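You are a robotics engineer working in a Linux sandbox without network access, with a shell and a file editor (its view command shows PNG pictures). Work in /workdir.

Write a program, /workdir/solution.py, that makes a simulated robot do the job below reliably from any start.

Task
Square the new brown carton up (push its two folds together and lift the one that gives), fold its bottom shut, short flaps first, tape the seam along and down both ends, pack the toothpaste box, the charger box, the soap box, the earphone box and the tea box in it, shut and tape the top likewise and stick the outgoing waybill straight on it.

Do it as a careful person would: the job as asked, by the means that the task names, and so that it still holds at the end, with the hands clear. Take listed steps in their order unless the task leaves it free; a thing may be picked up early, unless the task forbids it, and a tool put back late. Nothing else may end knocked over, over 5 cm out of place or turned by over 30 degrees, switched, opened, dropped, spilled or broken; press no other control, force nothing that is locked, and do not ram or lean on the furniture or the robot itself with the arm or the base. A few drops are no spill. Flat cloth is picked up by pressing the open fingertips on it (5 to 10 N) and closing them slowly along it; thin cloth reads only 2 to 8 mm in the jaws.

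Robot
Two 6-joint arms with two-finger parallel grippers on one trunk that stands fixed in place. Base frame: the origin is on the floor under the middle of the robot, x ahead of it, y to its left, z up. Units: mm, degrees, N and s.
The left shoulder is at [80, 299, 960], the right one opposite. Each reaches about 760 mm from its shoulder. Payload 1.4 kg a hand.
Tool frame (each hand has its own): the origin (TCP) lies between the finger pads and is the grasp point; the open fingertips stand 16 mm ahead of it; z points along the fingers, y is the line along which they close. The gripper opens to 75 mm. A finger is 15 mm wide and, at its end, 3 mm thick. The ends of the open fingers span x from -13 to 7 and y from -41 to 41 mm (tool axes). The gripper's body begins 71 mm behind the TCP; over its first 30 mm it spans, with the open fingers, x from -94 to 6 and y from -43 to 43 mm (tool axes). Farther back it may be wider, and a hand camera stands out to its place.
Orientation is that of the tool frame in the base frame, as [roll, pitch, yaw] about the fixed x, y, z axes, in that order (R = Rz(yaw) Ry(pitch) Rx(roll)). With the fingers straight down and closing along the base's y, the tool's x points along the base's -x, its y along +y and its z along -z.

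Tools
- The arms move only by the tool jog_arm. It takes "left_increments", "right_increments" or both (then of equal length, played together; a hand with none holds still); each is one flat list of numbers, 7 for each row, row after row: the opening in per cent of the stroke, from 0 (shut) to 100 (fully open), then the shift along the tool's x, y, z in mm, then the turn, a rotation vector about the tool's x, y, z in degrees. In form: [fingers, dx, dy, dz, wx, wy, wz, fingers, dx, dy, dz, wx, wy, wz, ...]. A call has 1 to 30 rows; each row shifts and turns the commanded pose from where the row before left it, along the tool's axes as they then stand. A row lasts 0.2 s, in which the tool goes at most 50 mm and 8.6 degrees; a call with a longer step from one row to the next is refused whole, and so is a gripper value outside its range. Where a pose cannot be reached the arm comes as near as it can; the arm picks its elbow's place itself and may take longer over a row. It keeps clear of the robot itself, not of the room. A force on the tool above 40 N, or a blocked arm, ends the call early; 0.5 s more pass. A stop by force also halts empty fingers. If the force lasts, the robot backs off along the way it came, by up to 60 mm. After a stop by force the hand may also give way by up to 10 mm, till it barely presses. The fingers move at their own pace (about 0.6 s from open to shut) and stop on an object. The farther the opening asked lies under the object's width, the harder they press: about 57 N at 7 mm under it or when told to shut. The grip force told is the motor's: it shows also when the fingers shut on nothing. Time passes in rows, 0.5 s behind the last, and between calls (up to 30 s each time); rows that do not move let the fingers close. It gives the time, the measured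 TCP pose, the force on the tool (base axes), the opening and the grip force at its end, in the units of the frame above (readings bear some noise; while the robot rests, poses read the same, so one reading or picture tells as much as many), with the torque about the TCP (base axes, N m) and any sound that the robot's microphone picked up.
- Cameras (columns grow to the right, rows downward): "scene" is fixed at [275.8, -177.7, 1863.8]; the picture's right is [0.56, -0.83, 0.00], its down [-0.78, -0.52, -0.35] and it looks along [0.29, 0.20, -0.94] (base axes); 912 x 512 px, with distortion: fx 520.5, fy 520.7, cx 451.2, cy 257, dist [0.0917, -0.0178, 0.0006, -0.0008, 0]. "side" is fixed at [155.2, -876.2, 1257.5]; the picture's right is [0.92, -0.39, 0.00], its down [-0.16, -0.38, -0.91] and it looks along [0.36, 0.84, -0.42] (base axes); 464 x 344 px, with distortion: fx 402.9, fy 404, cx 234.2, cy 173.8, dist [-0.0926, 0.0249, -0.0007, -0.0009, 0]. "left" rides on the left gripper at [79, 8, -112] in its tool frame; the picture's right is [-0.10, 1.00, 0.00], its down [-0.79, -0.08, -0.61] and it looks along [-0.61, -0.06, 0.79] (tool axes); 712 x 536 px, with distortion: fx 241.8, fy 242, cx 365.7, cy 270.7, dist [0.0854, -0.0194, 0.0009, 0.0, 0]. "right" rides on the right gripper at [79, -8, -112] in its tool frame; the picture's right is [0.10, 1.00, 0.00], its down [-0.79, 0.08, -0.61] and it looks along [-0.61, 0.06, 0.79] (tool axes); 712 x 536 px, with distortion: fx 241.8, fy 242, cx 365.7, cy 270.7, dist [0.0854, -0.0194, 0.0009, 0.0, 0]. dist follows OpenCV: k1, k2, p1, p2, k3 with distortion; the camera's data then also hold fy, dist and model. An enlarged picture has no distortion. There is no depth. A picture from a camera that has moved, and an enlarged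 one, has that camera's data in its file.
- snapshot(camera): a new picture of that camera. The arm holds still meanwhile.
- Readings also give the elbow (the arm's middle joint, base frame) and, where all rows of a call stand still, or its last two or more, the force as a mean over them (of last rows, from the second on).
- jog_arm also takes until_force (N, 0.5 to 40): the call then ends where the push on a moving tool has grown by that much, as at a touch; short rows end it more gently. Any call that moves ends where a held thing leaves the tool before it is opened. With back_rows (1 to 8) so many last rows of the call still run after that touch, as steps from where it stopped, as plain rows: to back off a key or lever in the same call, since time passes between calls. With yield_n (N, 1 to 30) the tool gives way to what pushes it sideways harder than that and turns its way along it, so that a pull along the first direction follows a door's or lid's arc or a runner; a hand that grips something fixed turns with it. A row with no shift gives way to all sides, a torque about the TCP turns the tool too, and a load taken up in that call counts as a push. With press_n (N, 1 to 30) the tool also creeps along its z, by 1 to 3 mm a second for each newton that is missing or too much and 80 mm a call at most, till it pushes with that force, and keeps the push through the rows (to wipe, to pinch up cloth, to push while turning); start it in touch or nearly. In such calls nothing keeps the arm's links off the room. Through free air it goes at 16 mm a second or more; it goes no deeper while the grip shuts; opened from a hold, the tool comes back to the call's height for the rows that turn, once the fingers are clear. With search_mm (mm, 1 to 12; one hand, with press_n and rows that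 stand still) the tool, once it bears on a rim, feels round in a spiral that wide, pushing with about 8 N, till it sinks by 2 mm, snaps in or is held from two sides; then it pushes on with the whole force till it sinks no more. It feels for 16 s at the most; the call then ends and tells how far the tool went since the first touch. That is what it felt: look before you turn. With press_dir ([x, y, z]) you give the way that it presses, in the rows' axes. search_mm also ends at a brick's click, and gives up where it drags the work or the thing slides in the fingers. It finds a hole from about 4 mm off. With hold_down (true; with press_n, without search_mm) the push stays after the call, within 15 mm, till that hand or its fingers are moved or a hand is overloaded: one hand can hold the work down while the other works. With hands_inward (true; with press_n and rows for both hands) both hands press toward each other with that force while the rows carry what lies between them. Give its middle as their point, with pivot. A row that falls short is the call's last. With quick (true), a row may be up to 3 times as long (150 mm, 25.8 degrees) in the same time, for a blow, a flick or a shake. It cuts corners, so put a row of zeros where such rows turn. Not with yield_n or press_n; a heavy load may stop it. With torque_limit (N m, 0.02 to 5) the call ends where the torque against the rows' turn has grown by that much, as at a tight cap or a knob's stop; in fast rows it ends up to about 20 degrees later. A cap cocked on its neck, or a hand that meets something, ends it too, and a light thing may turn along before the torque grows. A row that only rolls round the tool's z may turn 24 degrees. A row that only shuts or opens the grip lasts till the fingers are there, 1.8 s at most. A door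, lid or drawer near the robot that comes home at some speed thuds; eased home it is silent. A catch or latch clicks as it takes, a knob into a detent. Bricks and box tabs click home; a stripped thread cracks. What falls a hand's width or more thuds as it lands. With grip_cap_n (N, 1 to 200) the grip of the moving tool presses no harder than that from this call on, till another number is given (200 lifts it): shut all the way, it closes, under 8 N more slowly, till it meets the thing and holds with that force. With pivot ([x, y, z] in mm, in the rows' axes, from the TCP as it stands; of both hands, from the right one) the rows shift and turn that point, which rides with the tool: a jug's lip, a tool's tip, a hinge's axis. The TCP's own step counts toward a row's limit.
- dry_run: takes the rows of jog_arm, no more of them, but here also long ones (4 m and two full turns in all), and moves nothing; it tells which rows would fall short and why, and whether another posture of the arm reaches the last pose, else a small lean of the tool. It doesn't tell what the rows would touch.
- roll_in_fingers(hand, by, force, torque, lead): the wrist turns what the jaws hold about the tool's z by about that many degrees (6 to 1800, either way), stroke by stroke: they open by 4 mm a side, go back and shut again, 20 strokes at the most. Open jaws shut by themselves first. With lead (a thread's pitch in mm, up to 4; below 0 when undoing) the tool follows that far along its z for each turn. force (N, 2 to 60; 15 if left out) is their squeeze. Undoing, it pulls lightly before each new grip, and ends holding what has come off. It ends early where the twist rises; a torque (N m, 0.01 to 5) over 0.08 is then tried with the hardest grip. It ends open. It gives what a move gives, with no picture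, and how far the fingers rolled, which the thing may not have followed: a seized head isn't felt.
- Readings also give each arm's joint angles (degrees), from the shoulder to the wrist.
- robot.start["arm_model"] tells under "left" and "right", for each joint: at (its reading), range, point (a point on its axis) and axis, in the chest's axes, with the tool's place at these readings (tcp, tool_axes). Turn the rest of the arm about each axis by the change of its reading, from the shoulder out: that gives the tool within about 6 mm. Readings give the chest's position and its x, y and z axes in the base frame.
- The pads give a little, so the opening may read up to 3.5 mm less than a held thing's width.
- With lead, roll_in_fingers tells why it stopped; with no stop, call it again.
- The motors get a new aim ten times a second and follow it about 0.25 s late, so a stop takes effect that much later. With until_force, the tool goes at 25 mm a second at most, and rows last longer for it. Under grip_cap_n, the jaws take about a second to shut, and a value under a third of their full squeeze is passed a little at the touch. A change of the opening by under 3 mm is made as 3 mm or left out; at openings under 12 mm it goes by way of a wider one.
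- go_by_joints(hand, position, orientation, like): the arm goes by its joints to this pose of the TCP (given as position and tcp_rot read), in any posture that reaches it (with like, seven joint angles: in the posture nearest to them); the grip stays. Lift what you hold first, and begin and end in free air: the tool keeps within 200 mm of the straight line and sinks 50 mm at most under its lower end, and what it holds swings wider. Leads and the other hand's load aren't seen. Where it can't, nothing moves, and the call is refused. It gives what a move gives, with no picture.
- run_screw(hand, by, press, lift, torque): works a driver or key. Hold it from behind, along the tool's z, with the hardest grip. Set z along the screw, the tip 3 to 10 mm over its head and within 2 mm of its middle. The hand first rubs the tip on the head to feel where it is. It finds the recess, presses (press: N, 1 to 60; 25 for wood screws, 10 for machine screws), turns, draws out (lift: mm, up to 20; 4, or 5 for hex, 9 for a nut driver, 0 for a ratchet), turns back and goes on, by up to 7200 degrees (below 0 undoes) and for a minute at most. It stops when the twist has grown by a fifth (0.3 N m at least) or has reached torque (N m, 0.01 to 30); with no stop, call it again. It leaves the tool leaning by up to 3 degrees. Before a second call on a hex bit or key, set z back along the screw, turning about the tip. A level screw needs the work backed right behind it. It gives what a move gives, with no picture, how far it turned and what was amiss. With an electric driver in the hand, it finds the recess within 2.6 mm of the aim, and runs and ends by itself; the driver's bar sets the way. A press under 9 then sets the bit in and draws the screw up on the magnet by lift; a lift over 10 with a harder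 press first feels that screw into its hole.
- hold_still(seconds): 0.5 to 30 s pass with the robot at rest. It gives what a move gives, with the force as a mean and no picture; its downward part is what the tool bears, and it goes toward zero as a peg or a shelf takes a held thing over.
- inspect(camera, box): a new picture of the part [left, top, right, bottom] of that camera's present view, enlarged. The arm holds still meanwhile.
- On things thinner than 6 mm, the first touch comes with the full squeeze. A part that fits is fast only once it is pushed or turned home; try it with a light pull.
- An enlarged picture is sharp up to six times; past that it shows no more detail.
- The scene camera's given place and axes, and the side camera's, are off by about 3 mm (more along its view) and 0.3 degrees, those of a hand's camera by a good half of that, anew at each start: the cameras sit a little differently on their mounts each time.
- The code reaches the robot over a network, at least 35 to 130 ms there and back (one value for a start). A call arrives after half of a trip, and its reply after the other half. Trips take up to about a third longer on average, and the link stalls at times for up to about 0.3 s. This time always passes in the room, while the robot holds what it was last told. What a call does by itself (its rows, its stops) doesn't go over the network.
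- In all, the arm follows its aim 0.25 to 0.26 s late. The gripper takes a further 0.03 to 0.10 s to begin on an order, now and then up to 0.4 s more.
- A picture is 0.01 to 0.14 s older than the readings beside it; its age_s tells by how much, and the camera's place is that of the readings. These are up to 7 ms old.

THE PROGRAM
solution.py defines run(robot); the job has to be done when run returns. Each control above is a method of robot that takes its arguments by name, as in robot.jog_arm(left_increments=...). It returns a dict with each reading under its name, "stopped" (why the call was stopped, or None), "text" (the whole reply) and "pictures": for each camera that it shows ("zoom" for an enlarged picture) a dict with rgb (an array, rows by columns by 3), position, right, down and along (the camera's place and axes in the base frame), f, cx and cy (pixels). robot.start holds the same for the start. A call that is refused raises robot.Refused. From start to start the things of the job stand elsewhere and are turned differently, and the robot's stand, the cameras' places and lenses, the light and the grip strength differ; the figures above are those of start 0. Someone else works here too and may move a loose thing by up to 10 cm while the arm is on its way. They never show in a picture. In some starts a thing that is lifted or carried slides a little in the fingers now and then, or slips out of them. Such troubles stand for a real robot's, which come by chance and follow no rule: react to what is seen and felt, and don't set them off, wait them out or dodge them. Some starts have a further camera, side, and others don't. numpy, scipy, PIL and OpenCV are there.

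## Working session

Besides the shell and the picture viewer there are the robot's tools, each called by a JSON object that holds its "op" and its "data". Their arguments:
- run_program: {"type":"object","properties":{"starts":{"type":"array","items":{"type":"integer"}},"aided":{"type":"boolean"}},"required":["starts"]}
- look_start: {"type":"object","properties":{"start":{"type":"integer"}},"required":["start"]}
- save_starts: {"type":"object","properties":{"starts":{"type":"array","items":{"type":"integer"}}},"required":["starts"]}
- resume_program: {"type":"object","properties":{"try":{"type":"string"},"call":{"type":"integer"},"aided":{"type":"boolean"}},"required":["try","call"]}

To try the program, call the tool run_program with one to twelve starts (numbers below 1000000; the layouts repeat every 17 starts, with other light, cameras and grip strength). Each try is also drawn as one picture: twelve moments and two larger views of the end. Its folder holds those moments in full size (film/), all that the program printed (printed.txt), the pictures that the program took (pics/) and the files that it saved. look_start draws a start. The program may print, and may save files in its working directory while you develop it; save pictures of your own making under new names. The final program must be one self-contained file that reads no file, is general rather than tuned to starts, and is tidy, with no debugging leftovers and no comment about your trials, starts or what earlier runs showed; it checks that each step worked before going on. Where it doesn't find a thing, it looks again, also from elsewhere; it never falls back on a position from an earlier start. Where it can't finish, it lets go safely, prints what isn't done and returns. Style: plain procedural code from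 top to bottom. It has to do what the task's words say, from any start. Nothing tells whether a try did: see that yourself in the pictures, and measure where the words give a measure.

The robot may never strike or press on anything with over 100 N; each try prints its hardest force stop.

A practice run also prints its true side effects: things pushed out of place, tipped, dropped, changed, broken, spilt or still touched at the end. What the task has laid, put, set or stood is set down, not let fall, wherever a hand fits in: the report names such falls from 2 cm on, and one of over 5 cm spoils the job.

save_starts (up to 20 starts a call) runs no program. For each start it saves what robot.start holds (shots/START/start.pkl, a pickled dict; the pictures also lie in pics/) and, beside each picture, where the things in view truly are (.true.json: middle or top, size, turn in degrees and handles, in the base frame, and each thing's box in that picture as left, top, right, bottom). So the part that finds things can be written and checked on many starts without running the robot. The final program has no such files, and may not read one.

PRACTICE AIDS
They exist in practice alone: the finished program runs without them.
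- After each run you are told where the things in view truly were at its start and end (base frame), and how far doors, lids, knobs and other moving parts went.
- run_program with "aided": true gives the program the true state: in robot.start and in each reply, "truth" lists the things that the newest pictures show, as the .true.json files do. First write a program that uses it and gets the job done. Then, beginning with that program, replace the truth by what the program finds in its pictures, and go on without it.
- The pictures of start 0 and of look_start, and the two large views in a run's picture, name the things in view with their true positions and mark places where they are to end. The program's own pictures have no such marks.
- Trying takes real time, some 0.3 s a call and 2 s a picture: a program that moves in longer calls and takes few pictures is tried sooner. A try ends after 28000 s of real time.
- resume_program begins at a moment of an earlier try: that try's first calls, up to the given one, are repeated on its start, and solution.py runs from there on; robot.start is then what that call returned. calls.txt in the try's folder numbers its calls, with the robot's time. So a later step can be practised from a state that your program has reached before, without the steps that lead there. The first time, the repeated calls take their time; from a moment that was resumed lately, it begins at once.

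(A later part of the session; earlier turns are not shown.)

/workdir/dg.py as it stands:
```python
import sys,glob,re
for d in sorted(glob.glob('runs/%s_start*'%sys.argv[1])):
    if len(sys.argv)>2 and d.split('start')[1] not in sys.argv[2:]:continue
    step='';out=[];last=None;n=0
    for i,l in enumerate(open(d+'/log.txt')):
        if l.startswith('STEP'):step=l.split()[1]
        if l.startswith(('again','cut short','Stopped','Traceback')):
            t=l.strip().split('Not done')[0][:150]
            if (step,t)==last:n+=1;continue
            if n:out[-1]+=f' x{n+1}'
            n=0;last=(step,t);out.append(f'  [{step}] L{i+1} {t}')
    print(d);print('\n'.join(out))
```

{"op": "run_program", "data": {"starts": [61,62,69,70,74,76,77,75], "aided": true}}

```text
start 61: the program ran to its end; ended at 1838 s after 1523 calls; force stops 0; side effects: none; picture: runs/123_start61/film.png
truly, at the start (base frame, mm): new brown carton middle [478.0, 118.0, 752.0], turned -89.0 degrees; toothpaste box middle [331.0, 329.0, 767.0], turned -89.0 degrees; new brown carton inside top [433.0, 118.0, 828.0], turned -89.0 degrees; charger box middle [673.0, 205.0, 767.0], turned 64.0 degrees; soap box middle [715.0, 365.0, 765.0], turned 126.0 degrees; earphone box middle [451.0, 366.0, 764.0], turned -98.0 degrees; tea box middle [541.0, 412.0, 770.0], turned -83.0 degrees; outgoing waybill middle [457.0, -440.0, 825.0], turned -91.0 degrees; new brown carton back bottom flap middle [391.0, -33.0, 761.0], turned to 0.0 degrees (shut 90.0, open 0.0); new brown carton right bottom flap middle [395.0, -68.0, 754.0], turned to -0.0 degrees (shut 90.0, open 0.0); new brown carton left bottom flap middle [392.0, 152.0, 758.0], turned to 0.0 degrees (shut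 90.0, open 0.0); new brown carton front bottom flap middle [389.0, 117.0, 752.0], turned to 0.0 degrees (shut 90.0, open 0.0); new brown carton back wall middle [480.0, -31.0, 761.0], turned to 178.0 degrees (shut 90.0, open 0.0); new brown carton right wall middle [480.0, -67.0, 754.0], turned to 2.0 degrees (shut 90.0, open 0.0); new brown carton left wall middle [477.0, 154.0, 758.0], turned to 2.0 degrees (shut 90.0, open 0.0); door lever middle [139.0, 572.0, 1021.0], turned to -0.0 degrees (shut 0.0, open 40.0)
truly, at the end (base frame, mm): new brown carton middle [447.0, -51.0, 802.0], turned -133.0 degrees; earphone box middle [330.0, -15.0, 801.0], turned 47.0 degrees; tea box middle [402.0, -28.0, 811.0], turned 49.0 degrees; outgoing waybill middle [415.0, -22.0, 855.0], turned -42.0 degrees; door lever middle [139.0, 572.0, 1021.0], turned to -0.0 degrees (shut 0.0, open 40.0); new brown carton right wall middle [314.0, -82.0, 802.0], turned to 89.1 degrees (shut 90.0, open 0.0); new brown carton right top flap middle [339.0, -53.0, 849.0], turned to 90.0 degrees (shut 90.0, open 0.0); new brown carton back wall middle [332.0, 52.0, 802.0], turned to 90.9 degrees (shut 90.0, open 0.0); new brown carton back top flap middle [361.0, 26.0, 853.0], turned to 89.7 degrees (shut 90.0, open 0.0); blue tape gun middle [466.0, -267.0, 779.0], turned 7.0 degrees; new brown carton right bottom flap middle [339.0, -53.0, 755.0], turned to 89.7 degrees (shut 90.0, open 0.0); new brown carton front top flap middle [419.0, -25.0, 853.0], turned to 90.3 degrees (shut 90.0, open 0.0); new brown carton left top flap middle [440.0, 54.0, 849.0], turned to 90.0 degrees (shut 90.0, open 0.0); label feeder middle [494.0, -441.0, 787.0], turned -91.0 degrees; new brown carton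 left wall middle [465.0, 83.0, 802.0], turned to 89.1 degrees (shut 90.0, open 0.0); new brown carton front bottom flap middle [419.0, -25.0, 752.0], turned to 90.0 degrees (shut 90.0, open 0.0)
truly, parts that move: new brown carton back bottom flap turns from 90 (shut) to 0 (open) degrees: 0 at the start, -10.4 to 90.4 on the way, 90 at the end; new brown carton right bottom flap turns from 90 (shut) to 0 (open) degrees: -0 at the start, -0 to 146.8 on the way, 89.7 at the end; new brown carton left bottom flap turns from 90 (shut) to 0 (open) degrees: 0 at the start, 0 to 150.1 on the way, 89.7 at the end; new brown carton front bottom flap turns from 90 (shut) to 0 (open) degrees: 0 at the start, -0.2 to 90.4 on the way, 90 at the end; new brown carton back wall turns from 90 (shut) to 0 (open) degrees: 178 at the start, 45 to 178 on the way, 90.9 at the end; new brown carton right wall turns from 90 (shut) to 0 (open) degrees: 2 at the start, 2 to 135 on the way, 89.1 at the end; new brown carton left wall turns from 90 (shut) to 0 (open) degrees: 2 at the start, 2 to 109.4 on the way, 89.1 at the end; door lever turns from 0 (shut) to 40 (open) degrees: -0 at the start, -0 to -0 on the way, -0 at the end
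STEP 22 rub the waybill down | cuts 1 retries 2 | Done.

start 62: the program ran to its end; ended at 2097 s after 1774 calls; force stops 0; side effects: none; picture: runs/123_start62/film.png
truly, at the start (base frame, mm): new brown carton middle [408.0, 67.0, 752.0], turned -105.0 degrees; toothpaste box middle [276.0, 359.0, 767.0], turned 95.0 degrees; new brown carton inside top [365.0, 79.0, 828.0], turned -105.0 degrees; charger box middle [364.0, 342.0, 767.0], turned -57.0 degrees; soap box middle [567.0, 417.0, 765.0], turned -71.0 degrees; earphone box middle [491.0, 238.0, 764.0], turned 88.0 degrees; tea box middle [453.0, 465.0, 770.0], turned 150.0 degrees; outgoing waybill middle [359.0, -446.0, 825.0], turned -64.0 degrees; new brown carton back bottom flap middle [283.0, -54.0, 761.0], turned to 0.0 degrees (shut 90.0, open 0.0); new brown carton right bottom flap middle [278.0, -89.0, 754.0], turned to -0.0 degrees (shut 90.0, open 0.0); new brown carton back wall middle [369.0, -78.0, 761.0], turned to 178.0 degrees (shut 90.0, open 0.0); new brown carton right wall middle [360.0, -112.0, 754.0], turned to 2.0 degrees (shut 90.0, open 0.0); new brown carton front bottom flap middle [323.0, 90.0, 752.0], turned to 0.0 degrees (shut 90.0, open 0.0); new brown carton left bottom flap middle [336.0, 123.0, 758.0], turned to 0.0 degrees (shut 90.0, open 0.0); new brown carton back top flap middle [455.0, -101.0, 761.0], turned to 0.0 degrees (shut 90.0, open 0.0); new brown carton left wall middle [418.0, 101.0, 758.0], turned to 2.0 degrees (shut 90.0, open 0.0)
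truly, at the end (base frame, mm): new brown carton middle [479.0, -17.0, 802.0], turned -126.0 degrees; earphone box middle [357.0, 0.0, 801.0], turned 53.0 degrees; outgoing waybill middle [359.0, -446.0, 825.0], turned -64.0 degrees; door lever middle [89.0, 572.0, 1021.0], turned to -0.0 degrees (shut 0.0, open 40.0); label feeder middle [391.0, -430.0, 787.0], turned -64.0 degrees; new brown carton back wall middle [354.0, 72.0, 802.0], turned to 91.1 degrees (shut 90.0, open 0.0); new brown carton back top flap middle [385.0, 49.0, 853.0], turned to 90.3 degrees (shut 90.0, open 0.0); new brown carton right wall middle [350.0, -63.0, 802.0], turned to 88.9 degrees (shut 90.0, open 0.0); new brown carton right top flap middle [373.0, -32.0, 849.0], turned to 90.0 degrees (shut 90.0, open 0.0); new brown carton left top flap middle [461.0, 86.0, 848.0], turned to 91.0 degrees (shut 90.0, open 0.0); new brown carton left wall middle [483.0, 117.0, 802.0], turned to 88.9 degrees (shut 90.0, open 0.0); new brown carton right bottom flap middle [373.0, -32.0, 755.0], turned to 89.7 degrees (shut 90.0, open 0.0); new brown carton front top flap middle [449.0, 5.0, 853.0], turned to 90.3 degrees (shut 90.0, open 0.0); blue tape gun middle [558.0, -252.0, 779.0], turned 69.0 degrees
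truly, parts that move: new brown carton back bottom flap turns from 90 (shut) to 0 (open) degrees: 0 at the start, -11.8 to 90.4 on the way, 90 at the end; new brown carton right bottom flap turns from 90 (shut) to 0 (open) degrees: -0 at the start, -0.8 to 149.7 on the way, 89.7 at the end; new brown carton back wall turns from 90 (shut) to 0 (open) degrees: 178 at the start, 45 to 178 on the way, 91.1 at the end; new brown carton right wall turns from 90 (shut) to 0 (open) degrees: 2 at the start, 2 to 135 on the way, 88.9 at the end; new brown carton front bottom flap turns from 90 (shut) to 0 (open) degrees: 0 at the start, 0 to 90.4 on the way, 90 at the end; new brown carton left bottom flap turns from 90 (shut) to 0 (open) degrees: 0 at the start, -0.1 to 150 on the way, 89.7 at the end; new brown carton back top flap turns from 90 (shut) to 0 (open) degrees: 0 at the start, -8.3 to 90.4 on the way, 90.3 at the end; new brown carton left wall turns from 90 (shut) to 0 (open) degrees: 2 at the start, 2 to 106.5 on the way, 88.9 at the end
STEP 20 put the tape gun back | cuts 0 retries 6 | Stopped: the carton does not slide.

start 69: the program ran to its end; ended at 1660 s after 1374 calls; force stops 0; side effects: none; picture: runs/123_start69/film.png
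truly, at the start (base frame, mm): toothpaste box middle [337.0, 377.0, 767.0], turned -102.0 degrees; new brown carton inside top [498.0, 149.0, 828.0], turned -103.0 degrees; charger box middle [432.0, 334.0, 767.0], turned -159.0 degrees; soap box middle [501.0, 439.0, 765.0], turned 71.0 degrees; earphone box middle [554.0, 339.0, 764.0], turned 0.0 degrees; tea box middle [604.0, 479.0, 770.0], turned -55.0 degrees; outgoing waybill middle [537.0, -392.0, 825.0], turned -95.0 degrees; new brown carton back bottom flap middle [422.0, 13.0, 761.0], turned to 0.0 degrees (shut 90.0, open 0.0); new brown carton right bottom flap middle [418.0, -22.0, 754.0], turned to -0.0 degrees (shut 90.0, open 0.0); new brown carton left bottom flap middle [467.0, 192.0, 758.0], turned to 0.0 degrees (shut 90.0, open 0.0); new brown carton right wall middle [501.0, -41.0, 754.0], turned to 2.0 degrees (shut 90.0, open 0.0); new brown carton back wall middle [509.0, -7.0, 761.0], turned to 178.0 degrees (shut 90.0, open 0.0); new brown carton front bottom flap middle [455.0, 159.0, 752.0], turned to 0.0 degrees (shut 90.0, open 0.0); new brown carton left wall middle [549.0, 174.0, 758.0], turned to 2.0 degrees (shut 90.0, open 0.0); new brown carton back top flap middle [596.0, -26.0, 761.0], turned to 0.0 degrees (shut 90.0, open 0.0); blue tape gun middle [524.0, -218.0, 779.0], turned -2.0 degrees
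truly, at the end (base frame, mm): new brown carton middle [434.0, -56.0, 802.0], turned -136.0 degrees; toothpaste box middle [398.0, -35.0, 774.0], turned 44.0 degrees; earphone box middle [320.0, -14.0, 801.0], turned -136.0 degrees; tea box middle [391.0, -33.0, 811.0], turned 45.0 degrees; outgoing waybill middle [406.0, -29.0, 855.0], turned -46.0 degrees; new brown carton right wall middle [300.0, -78.0, 802.0], turned to 90.1 degrees (shut 90.0, open 0.0); new brown carton right top flap middle [328.0, -52.0, 849.0], turned to 90.0 degrees (shut 90.0, open 0.0); door lever middle [139.0, 622.0, 1021.0], turned to -0.0 degrees (shut 0.0, open 40.0); new brown carton back wall middle [327.0, 55.0, 802.0], turned to 89.9 degrees (shut 90.0, open 0.0); new brown carton back top flap middle [354.0, 28.0, 853.0], turned to 89.5 degrees (shut 90.0, open 0.0); new brown carton front top flap middle [407.0, -28.0, 853.0], turned to 90.3 degrees (shut 90.0, open 0.0); new brown carton right bottom flap middle [328.0, -52.0, 755.0], turned to 89.7 degrees (shut 90.0, open 0.0); new brown carton left top flap middle [433.0, 51.0, 849.0], turned to 90.0 degrees (shut 90.0, open 0.0); new brown carton left wall middle [461.0, 78.0, 802.0], turned to 90.1 degrees (shut 90.0, open 0.0); blue tape gun middle [521.0, -214.0, 779.0], turned -1.0 degrees; new brown carton front bottom flap middle [407.0, -28.0, 752.0], turned to 90.0 degrees (shut 90.0, open 0.0)
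truly, parts that move: new brown carton back bottom flap turns from 90 (shut) to 0 (open) degrees: 0 at the start, -10.8 to 90.4 on the way, 90 at the end; new brown carton right bottom flap turns from 90 (shut) to 0 (open) degrees: -0 at the start, -0 to 143.8 on the way, 89.7 at the end; new brown carton left bottom flap turns from 90 (shut) to 0 (open) degrees: 0 at the start, 0 to 149.6 on the way, 89.7 at the end; new brown carton right wall turns from 90 (shut) to 0 (open) degrees: 2 at the start, 2 to 135 on the way, 90.1 at the end; new brown carton back wall turns from 90 (shut) to 0 (open) degrees: 178 at the start, 45 to 178 on the way, 89.9 at the end; new brown carton front bottom flap turns from 90 (shut) to 0 (open) degrees: 0 at the start, 0 to 90.4 on the way, 90 at the end; new brown carton left wall turns from 90 (shut) to 0 (open) degrees: 2 at the start, 2 to 109.6 on the way, 90.1 at the end; new brown carton back top flap turns from 90 (shut) to 0 (open) degrees: 0 at the start, -8.9 to 90.3 on the way, 89.5 at the end
STEP 22 rub the waybill down | cuts 1 retries 1 | Done.

start 70: the program ran to its end; ended at 1992 s after 1632 calls; force stops 0; side effects: none; picture: runs/123_start70/film.png
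truly, at the start (base frame, mm): toothpaste box middle [387.0, 363.0, 767.0], turned 108.0 degrees; new brown carton inside top [465.0, 152.0, 828.0], turned -91.0 degrees; charger box middle [661.0, 464.0, 767.0], turned -62.0 degrees; soap box middle [537.0, 459.0, 765.0], turned -123.0 degrees; earphone box middle [710.0, 148.0, 764.0], turned 177.0 degrees; tea box middle [566.0, 330.0, 770.0], turned 38.0 degrees; outgoing waybill middle [380.0, -389.0, 825.0], turned -87.0 degrees; new brown carton back bottom flap middle [417.0, 3.0, 761.0], turned to 0.0 degrees (shut 90.0, open 0.0); new brown carton right bottom flap middle [420.0, -32.0, 754.0], turned to -0.0 degrees (shut 90.0, open 0.0); new brown carton left bottom flap middle [425.0, 188.0, 758.0], turned to 0.0 degrees (shut 90.0, open 0.0); new brown carton front bottom flap middle [421.0, 153.0, 752.0], turned to 0.0 degrees (shut 90.0, open 0.0); new brown carton back wall middle [506.0, 1.0, 761.0], turned to 178.0 degrees (shut 90.0, open 0.0); new brown carton left wall middle [510.0, 186.0, 758.0], turned to 2.0 degrees (shut 90.0, open 0.0); new brown carton back top flap middle [595.0, -2.0, 761.0], turned to 0.0 degrees (shut 90.0, open 0.0); door lever middle [189.0, 622.0, 1021.0], turned to -0.0 degrees (shut 0.0, open 40.0); new brown carton left top flap middle [595.0, 184.0, 758.0], turned to 0.0 degrees (shut 90.0, open 0.0)
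truly, at the end (base frame, mm): new brown carton middle [489.0, -52.0, 802.0], turned -130.0 degrees; earphone box middle [371.0, -25.0, 801.0], turned 54.0 degrees; outgoing waybill middle [452.0, -28.0, 855.0], turned -40.0 degrees; door lever middle [189.0, 622.0, 1021.0], turned to -0.0 degrees (shut 0.0, open 40.0); label feeder middle [416.0, -387.0, 787.0], turned -87.0 degrees; new brown carton right wall middle [357.0, -89.0, 802.0], turned to 88.6 degrees (shut 90.0, open 0.0); new brown carton right top flap middle [382.0, -59.0, 849.0], turned to 90.0 degrees (shut 90.0, open 0.0); new brown carton back wall middle [370.0, 45.0, 802.0], turned to 91.4 degrees (shut 90.0, open 0.0); new brown carton back top flap middle [399.0, 20.0, 853.0], turned to 89.7 degrees (shut 90.0, open 0.0); new brown carton right bottom flap middle [382.0, -59.0, 755.0], turned to 89.7 degrees (shut 90.0, open 0.0); new brown carton left top flap middle [478.0, 52.0, 849.0], turned to 90.1 degrees (shut 90.0, open 0.0); new brown carton front top flap middle [460.0, -27.0, 853.0], turned to 90.3 degrees (shut 90.0, open 0.0); new brown carton left wall middle [502.0, 82.0, 802.0], turned to 88.6 degrees (shut 90.0, open 0.0); door middle [-100.0, 622.0, 999.0], turned to 0.0 degrees (shut 0.0, open 100.0)
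truly, parts that move: new brown carton back bottom flap turns from 90 (shut) to 0 (open) degrees: 0 at the start, -11.1 to 90.4 on the way, 90 at the end; new brown carton right bottom flap turns from 90 (shut) to 0 (open) degrees: -0 at the start, -0.3 to 144.5 on the way, 89.7 at the end; new brown carton left bottom flap turns from 90 (shut) to 0 (open) degrees: 0 at the start, -0.7 to 150.7 on the way, 89.7 at the end; new brown carton front bottom flap turns from 90 (shut) to 0 (open) degrees: 0 at the start, 0 to 90.4 on the way, 90 at the end; new brown carton back wall turns from 90 (shut) to 0 (open) degrees: 178 at the start, 45 to 178 on the way, 91.4 at the end; new brown carton left wall turns from 90 (shut) to 0 (open) degrees: 2 at the start, 2 to 107.9 on the way, 88.6 at the end; new brown carton back top flap turns from 90 (shut) to 0 (open) degrees: 0 at the start, -7 to 90.4 on the way, 89.7 at the end; door lever turns from 0 (shut) to 40 (open) degrees: -0 at the start, -0 to -0 on the way, -0 at the end
STEP 22 rub the waybill down | cuts 0 retries 6 | Done.

start 74: the program ran to its end; ended at 1936 s after 1506 calls; force stops 0; side effects: none; picture: runs/123_start74/film.png
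truly, at the start (base frame, mm): new brown carton middle [407.0, 63.0, 752.0], turned -73.0 degrees; toothpaste box middle [563.0, 280.0, 767.0], turned -107.0 degrees; new brown carton inside top [364.0, 50.0, 828.0], turned -73.0 degrees; charger box middle [656.0, 434.0, 767.0], turned 131.0 degrees; soap box middle [689.0, 286.0, 765.0], turned 119.0 degrees; earphone box middle [406.0, 430.0, 764.0], turned 159.0 degrees; tea box middle [399.0, 265.0, 770.0], turned -89.0 degrees; outgoing waybill middle [353.0, -494.0, 825.0], turned -83.0 degrees; new brown carton back bottom flap middle [365.0, -106.0, 761.0], turned to 0.0 degrees (shut 90.0, open 0.0); new brown carton front bottom flap middle [322.0, 37.0, 752.0], turned to 0.0 degrees (shut 90.0, open 0.0); new brown carton right bottom flap middle [379.0, -139.0, 754.0], turned to -0.0 degrees (shut 90.0, open 0.0); new brown carton left bottom flap middle [315.0, 72.0, 758.0], turned to 0.0 degrees (shut 90.0, open 0.0); new brown carton back wall middle [450.0, -81.0, 761.0], turned to 178.0 degrees (shut 90.0, open 0.0); new brown carton right wall middle [460.0, -114.0, 754.0], turned to 2.0 degrees (shut 90.0, open 0.0); new brown carton left wall middle [397.0, 96.0, 758.0], turned to 2.0 degrees (shut 90.0, open 0.0); door lever middle [139.0, 522.0, 1021.0], turned to -0.0 degrees (shut 0.0, open 40.0)
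truly, at the end (base frame, mm): new brown carton middle [447.0, -61.0, 802.0], turned -135.0 degrees; earphone box middle [333.0, -20.0, 801.0], turned -135.0 degrees; outgoing waybill middle [419.0, -35.0, 855.0], turned -44.0 degrees; door lever middle [139.0, 522.0, 1021.0], turned to -0.0 degrees (shut 0.0, open 40.0); new brown carton right wall middle [315.0, -86.0, 802.0], turned to 90.5 degrees (shut 90.0, open 0.0); new brown carton right top flap middle [342.0, -59.0, 849.0], turned to 90.0 degrees (shut 90.0, open 0.0); label feeder middle [388.0, -490.0, 787.0], turned -83.0 degrees; new brown carton back wall middle [339.0, 48.0, 802.0], turned to 89.5 degrees (shut 90.0, open 0.0); new brown carton back top flap middle [366.0, 21.0, 853.0], turned to 89.7 degrees (shut 90.0, open 0.0); blue tape gun middle [475.0, -327.0, 779.0], turned -4.0 degrees; new brown carton right bottom flap middle [342.0, -59.0, 755.0], turned to 89.7 degrees (shut 90.0, open 0.0); new brown carton front top flap middle [420.0, -34.0, 853.0], turned to 90.3 degrees (shut 90.0, open 0.0); new brown carton left top flap middle [445.0, 46.0, 849.0], turned to 90.0 degrees (shut 90.0, open 0.0); new brown carton left wall middle [472.0, 73.0, 802.0], turned to 90.5 degrees (shut 90.0, open 0.0); door middle [-150.0, 522.0, 999.0], turned to 0.0 degrees (shut 0.0, open 100.0); new brown carton front bottom flap middle [420.0, -34.0, 752.0], turned to 90.0 degrees (shut 90.0, open 0.0)
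truly, parts that move: new brown carton back bottom flap turns from 90 (shut) to 0 (open) degrees: 0 at the start, -11.2 to 90.4 on the way, 90 at the end; new brown carton front bottom flap turns from 90 (shut) to 0 (open) degrees: 0 at the start, -0.3 to 90.4 on the way, 90 at the end; new brown carton right bottom flap turns from 90 (shut) to 0 (open) degrees: -0 at the start, -0.3 to 150.3 on the way, 89.7 at the end; new brown carton left bottom flap turns from 90 (shut) to 0 (open) degrees: 0 at the start, -1 to 149.5 on the way, 89.7 at the end; new brown carton back wall turns from 90 (shut) to 0 (open) degrees: 178 at the start, 45 to 178 on the way, 89.5 at the end; new brown carton right wall turns from 90 (shut) to 0 (open) degrees: 2 at the start, 2 to 135 on the way, 90.5 at the end; new brown carton left wall turns from 90 (shut) to 0 (open) degrees: 2 at the start, 2 to 108.2 on the way, 90.5 at the end; door lever turns from 0 (shut) to 40 (open) degrees: -0 at the start, -0 to -0 on the way, -0 at the end
STEP 22 rub the waybill down | cuts 0 retries 1 | Done.

start 76: the program ran to its end; ended at 1545 s after 1312 calls; force stops 0; side effects: none; picture: runs/123_start76/film.png
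truly, at the start (base frame, mm): new brown carton middle [366.0, 127.0, 752.0], turned -100.0 degrees; toothpaste box middle [290.0, 407.0, 767.0], turned 110.0 degrees; new brown carton inside top [322.0, 135.0, 829.0], turned -100.0 degrees; charger box middle [393.0, 397.0, 767.0], turned -82.0 degrees; soap box middle [471.0, 513.0, 765.0], turned 105.0 degrees; earphone box middle [586.0, 466.0, 764.0], turned 48.0 degrees; tea box middle [513.0, 292.0, 770.0], turned 4.0 degrees; outgoing waybill middle [274.0, -367.0, 825.0], turned -85.0 degrees; new brown carton back bottom flap middle [252.0, -5.0, 761.0], turned to 0.0 degrees (shut 90.0, open 0.0); new brown carton back wall middle [339.0, -20.0, 761.0], turned to 178.0 degrees (shut 90.0, open 0.0); new brown carton right bottom flap middle [249.0, -40.0, 754.0], turned to -0.0 degrees (shut 90.0, open 0.0); new brown carton right wall middle [333.0, -55.0, 754.0], turned to 2.0 degrees (shut 90.0, open 0.0); new brown carton front bottom flap middle [278.0, 143.0, 752.0], turned to -0.0 degrees (shut 90.0, open 0.0); new brown carton back top flap middle [426.0, -36.0, 761.0], turned to 0.0 degrees (shut 90.0, open 0.0); new brown carton left bottom flap middle [288.0, 177.0, 758.0], turned to 0.0 degrees (shut 90.0, open 0.0); new brown carton right top flap middle [416.0, -70.0, 754.0], turned to -0.0 degrees (shut 90.0, open 0.0)
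truly, at the end (base frame, mm): new brown carton middle [482.0, -10.0, 802.0], turned -127.0 degrees; earphone box middle [360.0, 11.0, 801.0], turned -127.0 degrees; outgoing waybill middle [274.0, -367.0, 825.0], turned -85.0 degrees; label feeder middle [310.0, -363.0, 787.0], turned -85.0 degrees; new brown carton back wall middle [359.0, 82.0, 802.0], turned to 90.6 degrees (shut 90.0, open 0.0); new brown carton back top flap middle [390.0, 59.0, 853.0], turned to 90.2 degrees (shut 90.0, open 0.0); door lever middle [39.0, 622.0, 1021.0], turned to -0.0 degrees (shut 0.0, open 40.0); new brown carton right wall middle [353.0, -53.0, 802.0], turned to 89.4 degrees (shut 90.0, open 0.0); blue tape gun middle [440.0, -215.0, 779.0], turned -1.0 degrees; new brown carton right top flap middle [376.0, -22.0, 849.0], turned to 90.0 degrees (shut 90.0, open 0.0); new brown carton left top flap middle [466.0, 95.0, 849.0], turned to 90.0 degrees (shut 90.0, open 0.0); new brown carton left wall middle [488.0, 125.0, 802.0], turned to 89.4 degrees (shut 90.0, open 0.0); folded orange t-shirt middle [398.0, -583.0, 781.0], turned -89.0 degrees; new brown carton right bottom flap middle [376.0, -22.0, 755.0], turned to 89.7 degrees (shut 90.0, open 0.0); folded orange t-shirt middle [391.0, -578.0, 760.0], turned -91.0 degrees; new brown carton front top flap middle [452.0, 13.0, 853.0], turned to 90.3 degrees (shut 90.0, open 0.0)
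truly, parts that move: new brown carton back bottom flap turns from 90 (shut) to 0 (open) degrees: 0 at the start, -11.6 to 90.4 on the way, 90 at the end; new brown carton back wall turns from 90 (shut) to 0 (open) degrees: 178 at the start, 45 to 178 on the way, 90.6 at the end; new brown carton right bottom flap turns from 90 (shut) to 0 (open) degrees: -0 at the start, -0.3 to 146.2 on the way, 89.7 at the end; new brown carton right wall turns from 90 (shut) to 0 (open) degrees: 2 at the start, 2 to 135 on the way, 89.4 at the end; new brown carton front bottom flap turns from 90 (shut) to 0 (open) degrees: -0 at the start, -0.4 to 90.5 on the way, 90 at the end; new brown carton back top flap turns from 90 (shut) to 0 (open) degrees: 0 at the start, -9.3 to 90.3 on the way, 90.2 at the end; new brown carton left bottom flap turns from 90 (shut) to 0 (open) degrees: 0 at the start, 0 to 150.9 on the way, 89.7 at the end; new brown carton right top flap turns from 90 (shut) to 0 (open) degrees: -0 at the start, -1.5 to 96.1 on the way, 90 at the end
STEP 21 lay the waybill on | cuts 0 retries 4 | Stopped: no room to pinch the label.

start 77: the program ran to its end; ended at 1998 s after 1552 calls; force stops 0; side effects: none; picture: runs/123_start77/film.png
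truly, at the start (base frame, mm): new brown carton middle [302.0, 110.0, 752.0], turned -77.0 degrees; toothpaste box middle [207.0, 385.0, 767.0], turned 70.0 degrees; new brown carton inside top [259.0, 100.0, 828.0], turned -77.0 degrees; charger box middle [523.0, 171.0, 767.0], turned -101.0 degrees; soap box middle [308.0, 459.0, 765.0], turned -104.0 degrees; earphone box middle [311.0, 332.0, 764.0], turned 179.0 degrees; tea box middle [420.0, 348.0, 770.0], turned 105.0 degrees; outgoing waybill middle [217.0, -445.0, 825.0], turned -86.0 degrees; new brown carton back wall middle [335.0, -36.0, 761.0], turned to 178.0 degrees (shut 90.0, open 0.0); new brown carton back bottom flap middle [249.0, -56.0, 761.0], turned to 0.0 degrees (shut 90.0, open 0.0); new brown carton front bottom flap middle [216.0, 90.0, 752.0], turned to 0.0 degrees (shut 90.0, open 0.0); new brown carton right wall middle [343.0, -71.0, 754.0], turned to 2.0 degrees (shut 90.0, open 0.0); new brown carton right bottom flap middle [260.0, -89.0, 754.0], turned to -0.0 degrees (shut 90.0, open 0.0); new brown carton left wall middle [295.0, 144.0, 758.0], turned to 2.0 degrees (shut 90.0, open 0.0); new brown carton left bottom flap middle [212.0, 126.0, 758.0], turned to 0.0 degrees (shut 90.0, open 0.0); new brown carton back top flap middle [422.0, -17.0, 761.0], turned to 0.0 degrees (shut 90.0, open 0.0)
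truly, at the end (base frame, mm): new brown carton middle [456.0, -36.0, 802.0], turned -130.0 degrees; earphone box middle [337.0, -7.0, 801.0], turned -125.0 degrees; tea box middle [414.0, -13.0, 811.0], turned -131.0 degrees; outgoing waybill middle [426.0, -14.0, 855.0], turned -35.0 degrees; label feeder middle [253.0, -442.0, 787.0], turned -86.0 degrees; blue tape gun middle [343.0, -263.0, 779.0], turned 0.0 degrees; new brown carton right wall middle [324.0, -75.0, 802.0], turned to 87.9 degrees (shut 90.0, open 0.0); new brown carton right top flap middle [347.0, -45.0, 849.0], turned to 90.0 degrees (shut 90.0, open 0.0); door lever middle [-11.0, 572.0, 1021.0], turned to -0.0 degrees (shut 0.0, open 40.0); new brown carton back wall middle [335.0, 58.0, 802.0], turned to 92.1 degrees (shut 90.0, open 0.0); new brown carton back top flap middle [364.0, 33.0, 853.0], turned to 89.6 degrees (shut 90.0, open 0.0); new brown carton left top flap middle [443.0, 67.0, 849.0], turned to 90.2 degrees (shut 90.0, open 0.0); new brown carton right bottom flap middle [347.0, -45.0, 755.0], turned to 89.7 degrees (shut 90.0, open 0.0); new brown carton front top flap middle [427.0, -12.0, 853.0], turned to 90.3 degrees (shut 90.0, open 0.0); new brown carton left wall middle [466.0, 97.0, 802.0], turned to 87.9 degrees (shut 90.0, open 0.0); folded orange t-shirt middle [348.0, -633.0, 781.0], turned -89.0 degrees
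truly, parts that move: new brown carton back wall turns from 90 (shut) to 0 (open) degrees: 178 at the start, 45 to 178 on the way, 92.1 at the end; new brown carton back bottom flap turns from 90 (shut) to 0 (open) degrees: 0 at the start, -12.2 to 90.4 on the way, 90 at the end; new brown carton front bottom flap turns from 90 (shut) to 0 (open) degrees: 0 at the start, -0.4 to 90.4 on the way, 90 at the end; new brown carton right wall turns from 90 (shut) to 0 (open) degrees: 2 at the start, 2 to 135 on the way, 87.9 at the end; new brown carton right bottom flap turns from 90 (shut) to 0 (open) degrees: -0 at the start, -0.4 to 148 on the way, 89.7 at the end; new brown carton left wall turns from 90 (shut) to 0 (open) degrees: 2 at the start, 2 to 107.8 on the way, 87.9 at the end; new brown carton left bottom flap turns from 90 (shut) to 0 (open) degrees: 0 at the start, -0.5 to 150.2 on the way, 89.7 at the end; new brown carton back top flap turns from 90 (shut) to 0 (open) degrees: 0 at the start, -1.4 to 90.4 on the way, 89.6 at the end
STEP 22 rub the waybill down | cuts 1 retries 6 | Done.

start 75: the program ran to its end; ended at 1632 s after 1357 calls; force stops 0; side effects: none; picture: runs/123_start75/film.png
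truly, at the start (base frame, mm): new brown carton middle [351.0, 118.0, 752.0], turned -98.0 degrees; toothpaste box middle [257.0, 386.0, 767.0], turned 73.0 degrees; new brown carton inside top [307.0, 124.0, 828.0], turned -98.0 degrees; charger box middle [368.0, 294.0, 767.0], turned 155.0 degrees; soap box middle [396.0, 424.0, 765.0], turned -115.0 degrees; earphone box middle [592.0, 277.0, 764.0], turned -49.0 degrees; tea box middle [546.0, 425.0, 770.0], turned 71.0 degrees; outgoing waybill middle [471.0, -422.0, 825.0], turned -103.0 degrees; new brown carton back bottom flap middle [242.0, -18.0, 761.0], turned to 0.0 degrees (shut 90.0, open 0.0); new brown carton back wall middle [330.0, -31.0, 761.0], turned to 178.0 degrees (shut 90.0, open 0.0); new brown carton right bottom flap middle [241.0, -53.0, 754.0], turned to -0.0 degrees (shut 90.0, open 0.0); new brown carton right wall middle [325.0, -66.0, 754.0], turned to 2.0 degrees (shut 90.0, open 0.0); new brown carton back top flap middle [418.0, -43.0, 761.0], turned to 0.0 degrees (shut 90.0, open 0.0); new brown carton front bottom flap middle [263.0, 130.0, 752.0], turned to 0.0 degrees (shut 90.0, open 0.0); new brown carton left bottom flap middle [272.0, 165.0, 758.0], turned to 0.0 degrees (shut 90.0, open 0.0); new brown carton left wall middle [356.0, 153.0, 758.0], turned to 2.0 degrees (shut 90.0, open 0.0)
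truly, at the end (base frame, mm): new brown carton middle [471.0, -12.0, 802.0], turned -132.0 degrees; toothpaste box middle [431.0, -1.0, 774.0], turned -134.0 degrees; earphone box middle [351.0, 14.0, 801.0], turned -133.0 degrees; outgoing waybill middle [471.0, -422.0, 825.0], turned -103.0 degrees; blue tape gun middle [369.0, -251.0, 779.0], turned 6.0 degrees; door lever middle [39.0, 572.0, 1021.0], turned to -0.0 degrees (shut 0.0, open 40.0); new brown carton back wall middle [353.0, 86.0, 802.0], turned to 92.5 degrees (shut 90.0, open 0.0); new brown carton back top flap middle [381.0, 61.0, 853.0], turned to 90.2 degrees (shut 90.0, open 0.0); new brown carton right wall middle [337.0, -46.0, 802.0], turned to 87.5 degrees (shut 90.0, open 0.0); new brown carton right top flap middle [361.0, -16.0, 849.0], turned to 90.0 degrees (shut 90.0, open 0.0); new brown carton left top flap middle [463.0, 91.0, 849.0], turned to 90.0 degrees (shut 90.0, open 0.0); label feeder middle [506.0, -430.0, 787.0], turned -103.0 degrees; new brown carton left wall middle [487.0, 120.0, 802.0], turned to 87.5 degrees (shut 90.0, open 0.0); new brown carton right bottom flap middle [361.0, -16.0, 755.0], turned to 89.7 degrees (shut 90.0, open 0.0); new brown carton front top flap middle [443.0, 13.0, 853.0], turned to 90.3 degrees (shut 90.0, open 0.0)
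truly, parts that move: new brown carton back bottom flap turns from 90 (shut) to 0 (open) degrees: 0 at the start, -11.8 to 90.3 on the way, 90 at the end; new brown carton back wall turns from 90 (shut) to 0 (open) degrees: 178 at the start, 45 to 178 on the way, 92.5 at the end; new brown carton right bottom flap turns from 90 (shut) to 0 (open) degrees: -0 at the start, -0 to 140 on the way, 89.7 at the end; new brown carton right wall turns from 90 (shut) to 0 (open) degrees: 2 at the start, 2 to 135 on the way, 87.5 at the end; new brown carton back top flap turns from 90 (shut) to 0 (open) degrees: 0 at the start, -6.7 to 90.3 on the way, 90.2 at the end; new brown carton front bottom flap turns from 90 (shut) to 0 (open) degrees: 0 at the start, -0.1 to 90.4 on the way, 90 at the end; new brown carton left bottom flap turns from 90 (shut) to 0 (open) degrees: 0 at the start, 0 to 150.8 on the way, 89.7 at the end; new brown carton left wall turns from 90 (shut) to 0 (open) degrees: 2 at the start, 2 to 109.9 on the way, 87.5 at the end
STEP 22 rub the waybill down | cuts 0 retries 6 | Stopped: the waybill is not seen on the carton.
```

```bash
cd /workdir; python dg.py 123 | cut -c1-190; for d in runs/123_start*; do grep inside $d/log.txt | tail -1 | cut -c1-200; done
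```

```text
runs/123_start61
  [8] L135 again pick
  [8] L191 cut short: 11 ["right hand out of reach, approached as far as the arm can: row 1 (row 1: the arm can't take that pose from this posture; short by 0.0 
  [21] L489 again: the waybill does not come off the feeder
runs/123_start62
  [0] L7 again: the charger box is not to be seen
  [12] L253 again pick
  [20] L480 again: the carton does not slide x4
  [20] L562 Stopped: the carton does not slide. 
runs/123_start69
  [12] L244 again lower
  [20] L434 cut short: 2 ['left hand out of reach, approached as far as the arm can: row 11 (row 11: joint 4 at its end (1 is at the shoulder); short by 4.0 mm an
runs/123_start70
  [19] L376 again pick x3
  [20] L471 again: the carton does not slide x2
  [21] L535 again: the waybill does not come off the feeder
runs/123_start74
  [13] L277 again pick
runs/123_start75
  [14] L275 again pick x2
  [22] L464 again: the waybill is not seen on the carton x4
  [22] L483 Stopped: the waybill is not seen on the carton. 
runs/123_start76
  [21] L434 again: no room to pinch the label x4
  [21] L465 Stopped: no room to pinch the label. 
runs/123_start77
  [11] L230 again pick x3
  [11] L243 cut short: 3 stopped in row 6 (left hand): the held thing left the tool; the commanded pose is now the measured one
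  [11] L244 again: stopped in row 6 (left hand): the held thing left the tool; the commanded pose is now the measured one
  [13] L294 again lower
inside ('too', [-23, -34, 19], 1, 0) ('cha', [28, 32, 18], 3, 5) ('soa', [-66, 27, 16], 1, 0) ('ear', [-60, 33, 45], 0, 0) ('tea', [-22, -29, 56], 1, 0)
inside ('too', [-24, -37, 19], 1, 0) ('cha', [23, 37, 17], 2, 4) ('soa', [-64, 31, 16], -2, 0) ('ear', [-55, 35, 45], -2, 0) ('tea', [-17, -29, 56], -1, 0)
inside ('too', [-18, -38, 19], 0, 0) ('cha', [24, 28, 17], 5, 4) ('soa', [-67, 27, 16], -1, 0) ('ear', [-59, 32, 45], 0, 0) ('tea', [-22, -32, 56], 1, 0)
inside ('too', [-18, -38, 19], 1, 0) ('cha', [18, 34, 17], 4, 4) ('soa', [-63, 27, 16], 0, 0) ('ear', [-59, 31, 45], 4, 0) ('tea', [-17, -32, 56], -1, 0)
inside ('too', [-24, -36, 19], -1, 0) ('cha', [26, 29, 17], 3, 4) ('soa', [-63, 29, 16], -1, 0) ('ear', [-55, 34, 45], -1, 0) ('tea', [-16, -30, 56], 0, 0)
inside ('too', [-16, -39, 19], -1, 0) ('cha', [20, 28, 17], 3, 4) ('soa', [-61, 26, 16], 2, 0) ('ear', [-59, 30, 45], 0, 0) ('tea', [-15, -34, 56], -1, 0)
inside ('too', [-20, -34, 19], -1, 0) ('cha', [17, 30, 17], 2, 4) ('soa', [-64, 30, 16], 0, 0) ('ear', [-56, 33, 45], 0, 0) ('tea', [-14, -31, 56], -1, 0)
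inside ('too', [-25, -36, 19], 0, 0) ('cha', [19, 32, 17], 8, 4) ('soa', [-66, 30, 16], 0, 0) ('ear', [-57, 33, 45], 2, 0) ('tea', [-18, -30, 56], -1, 0)
```

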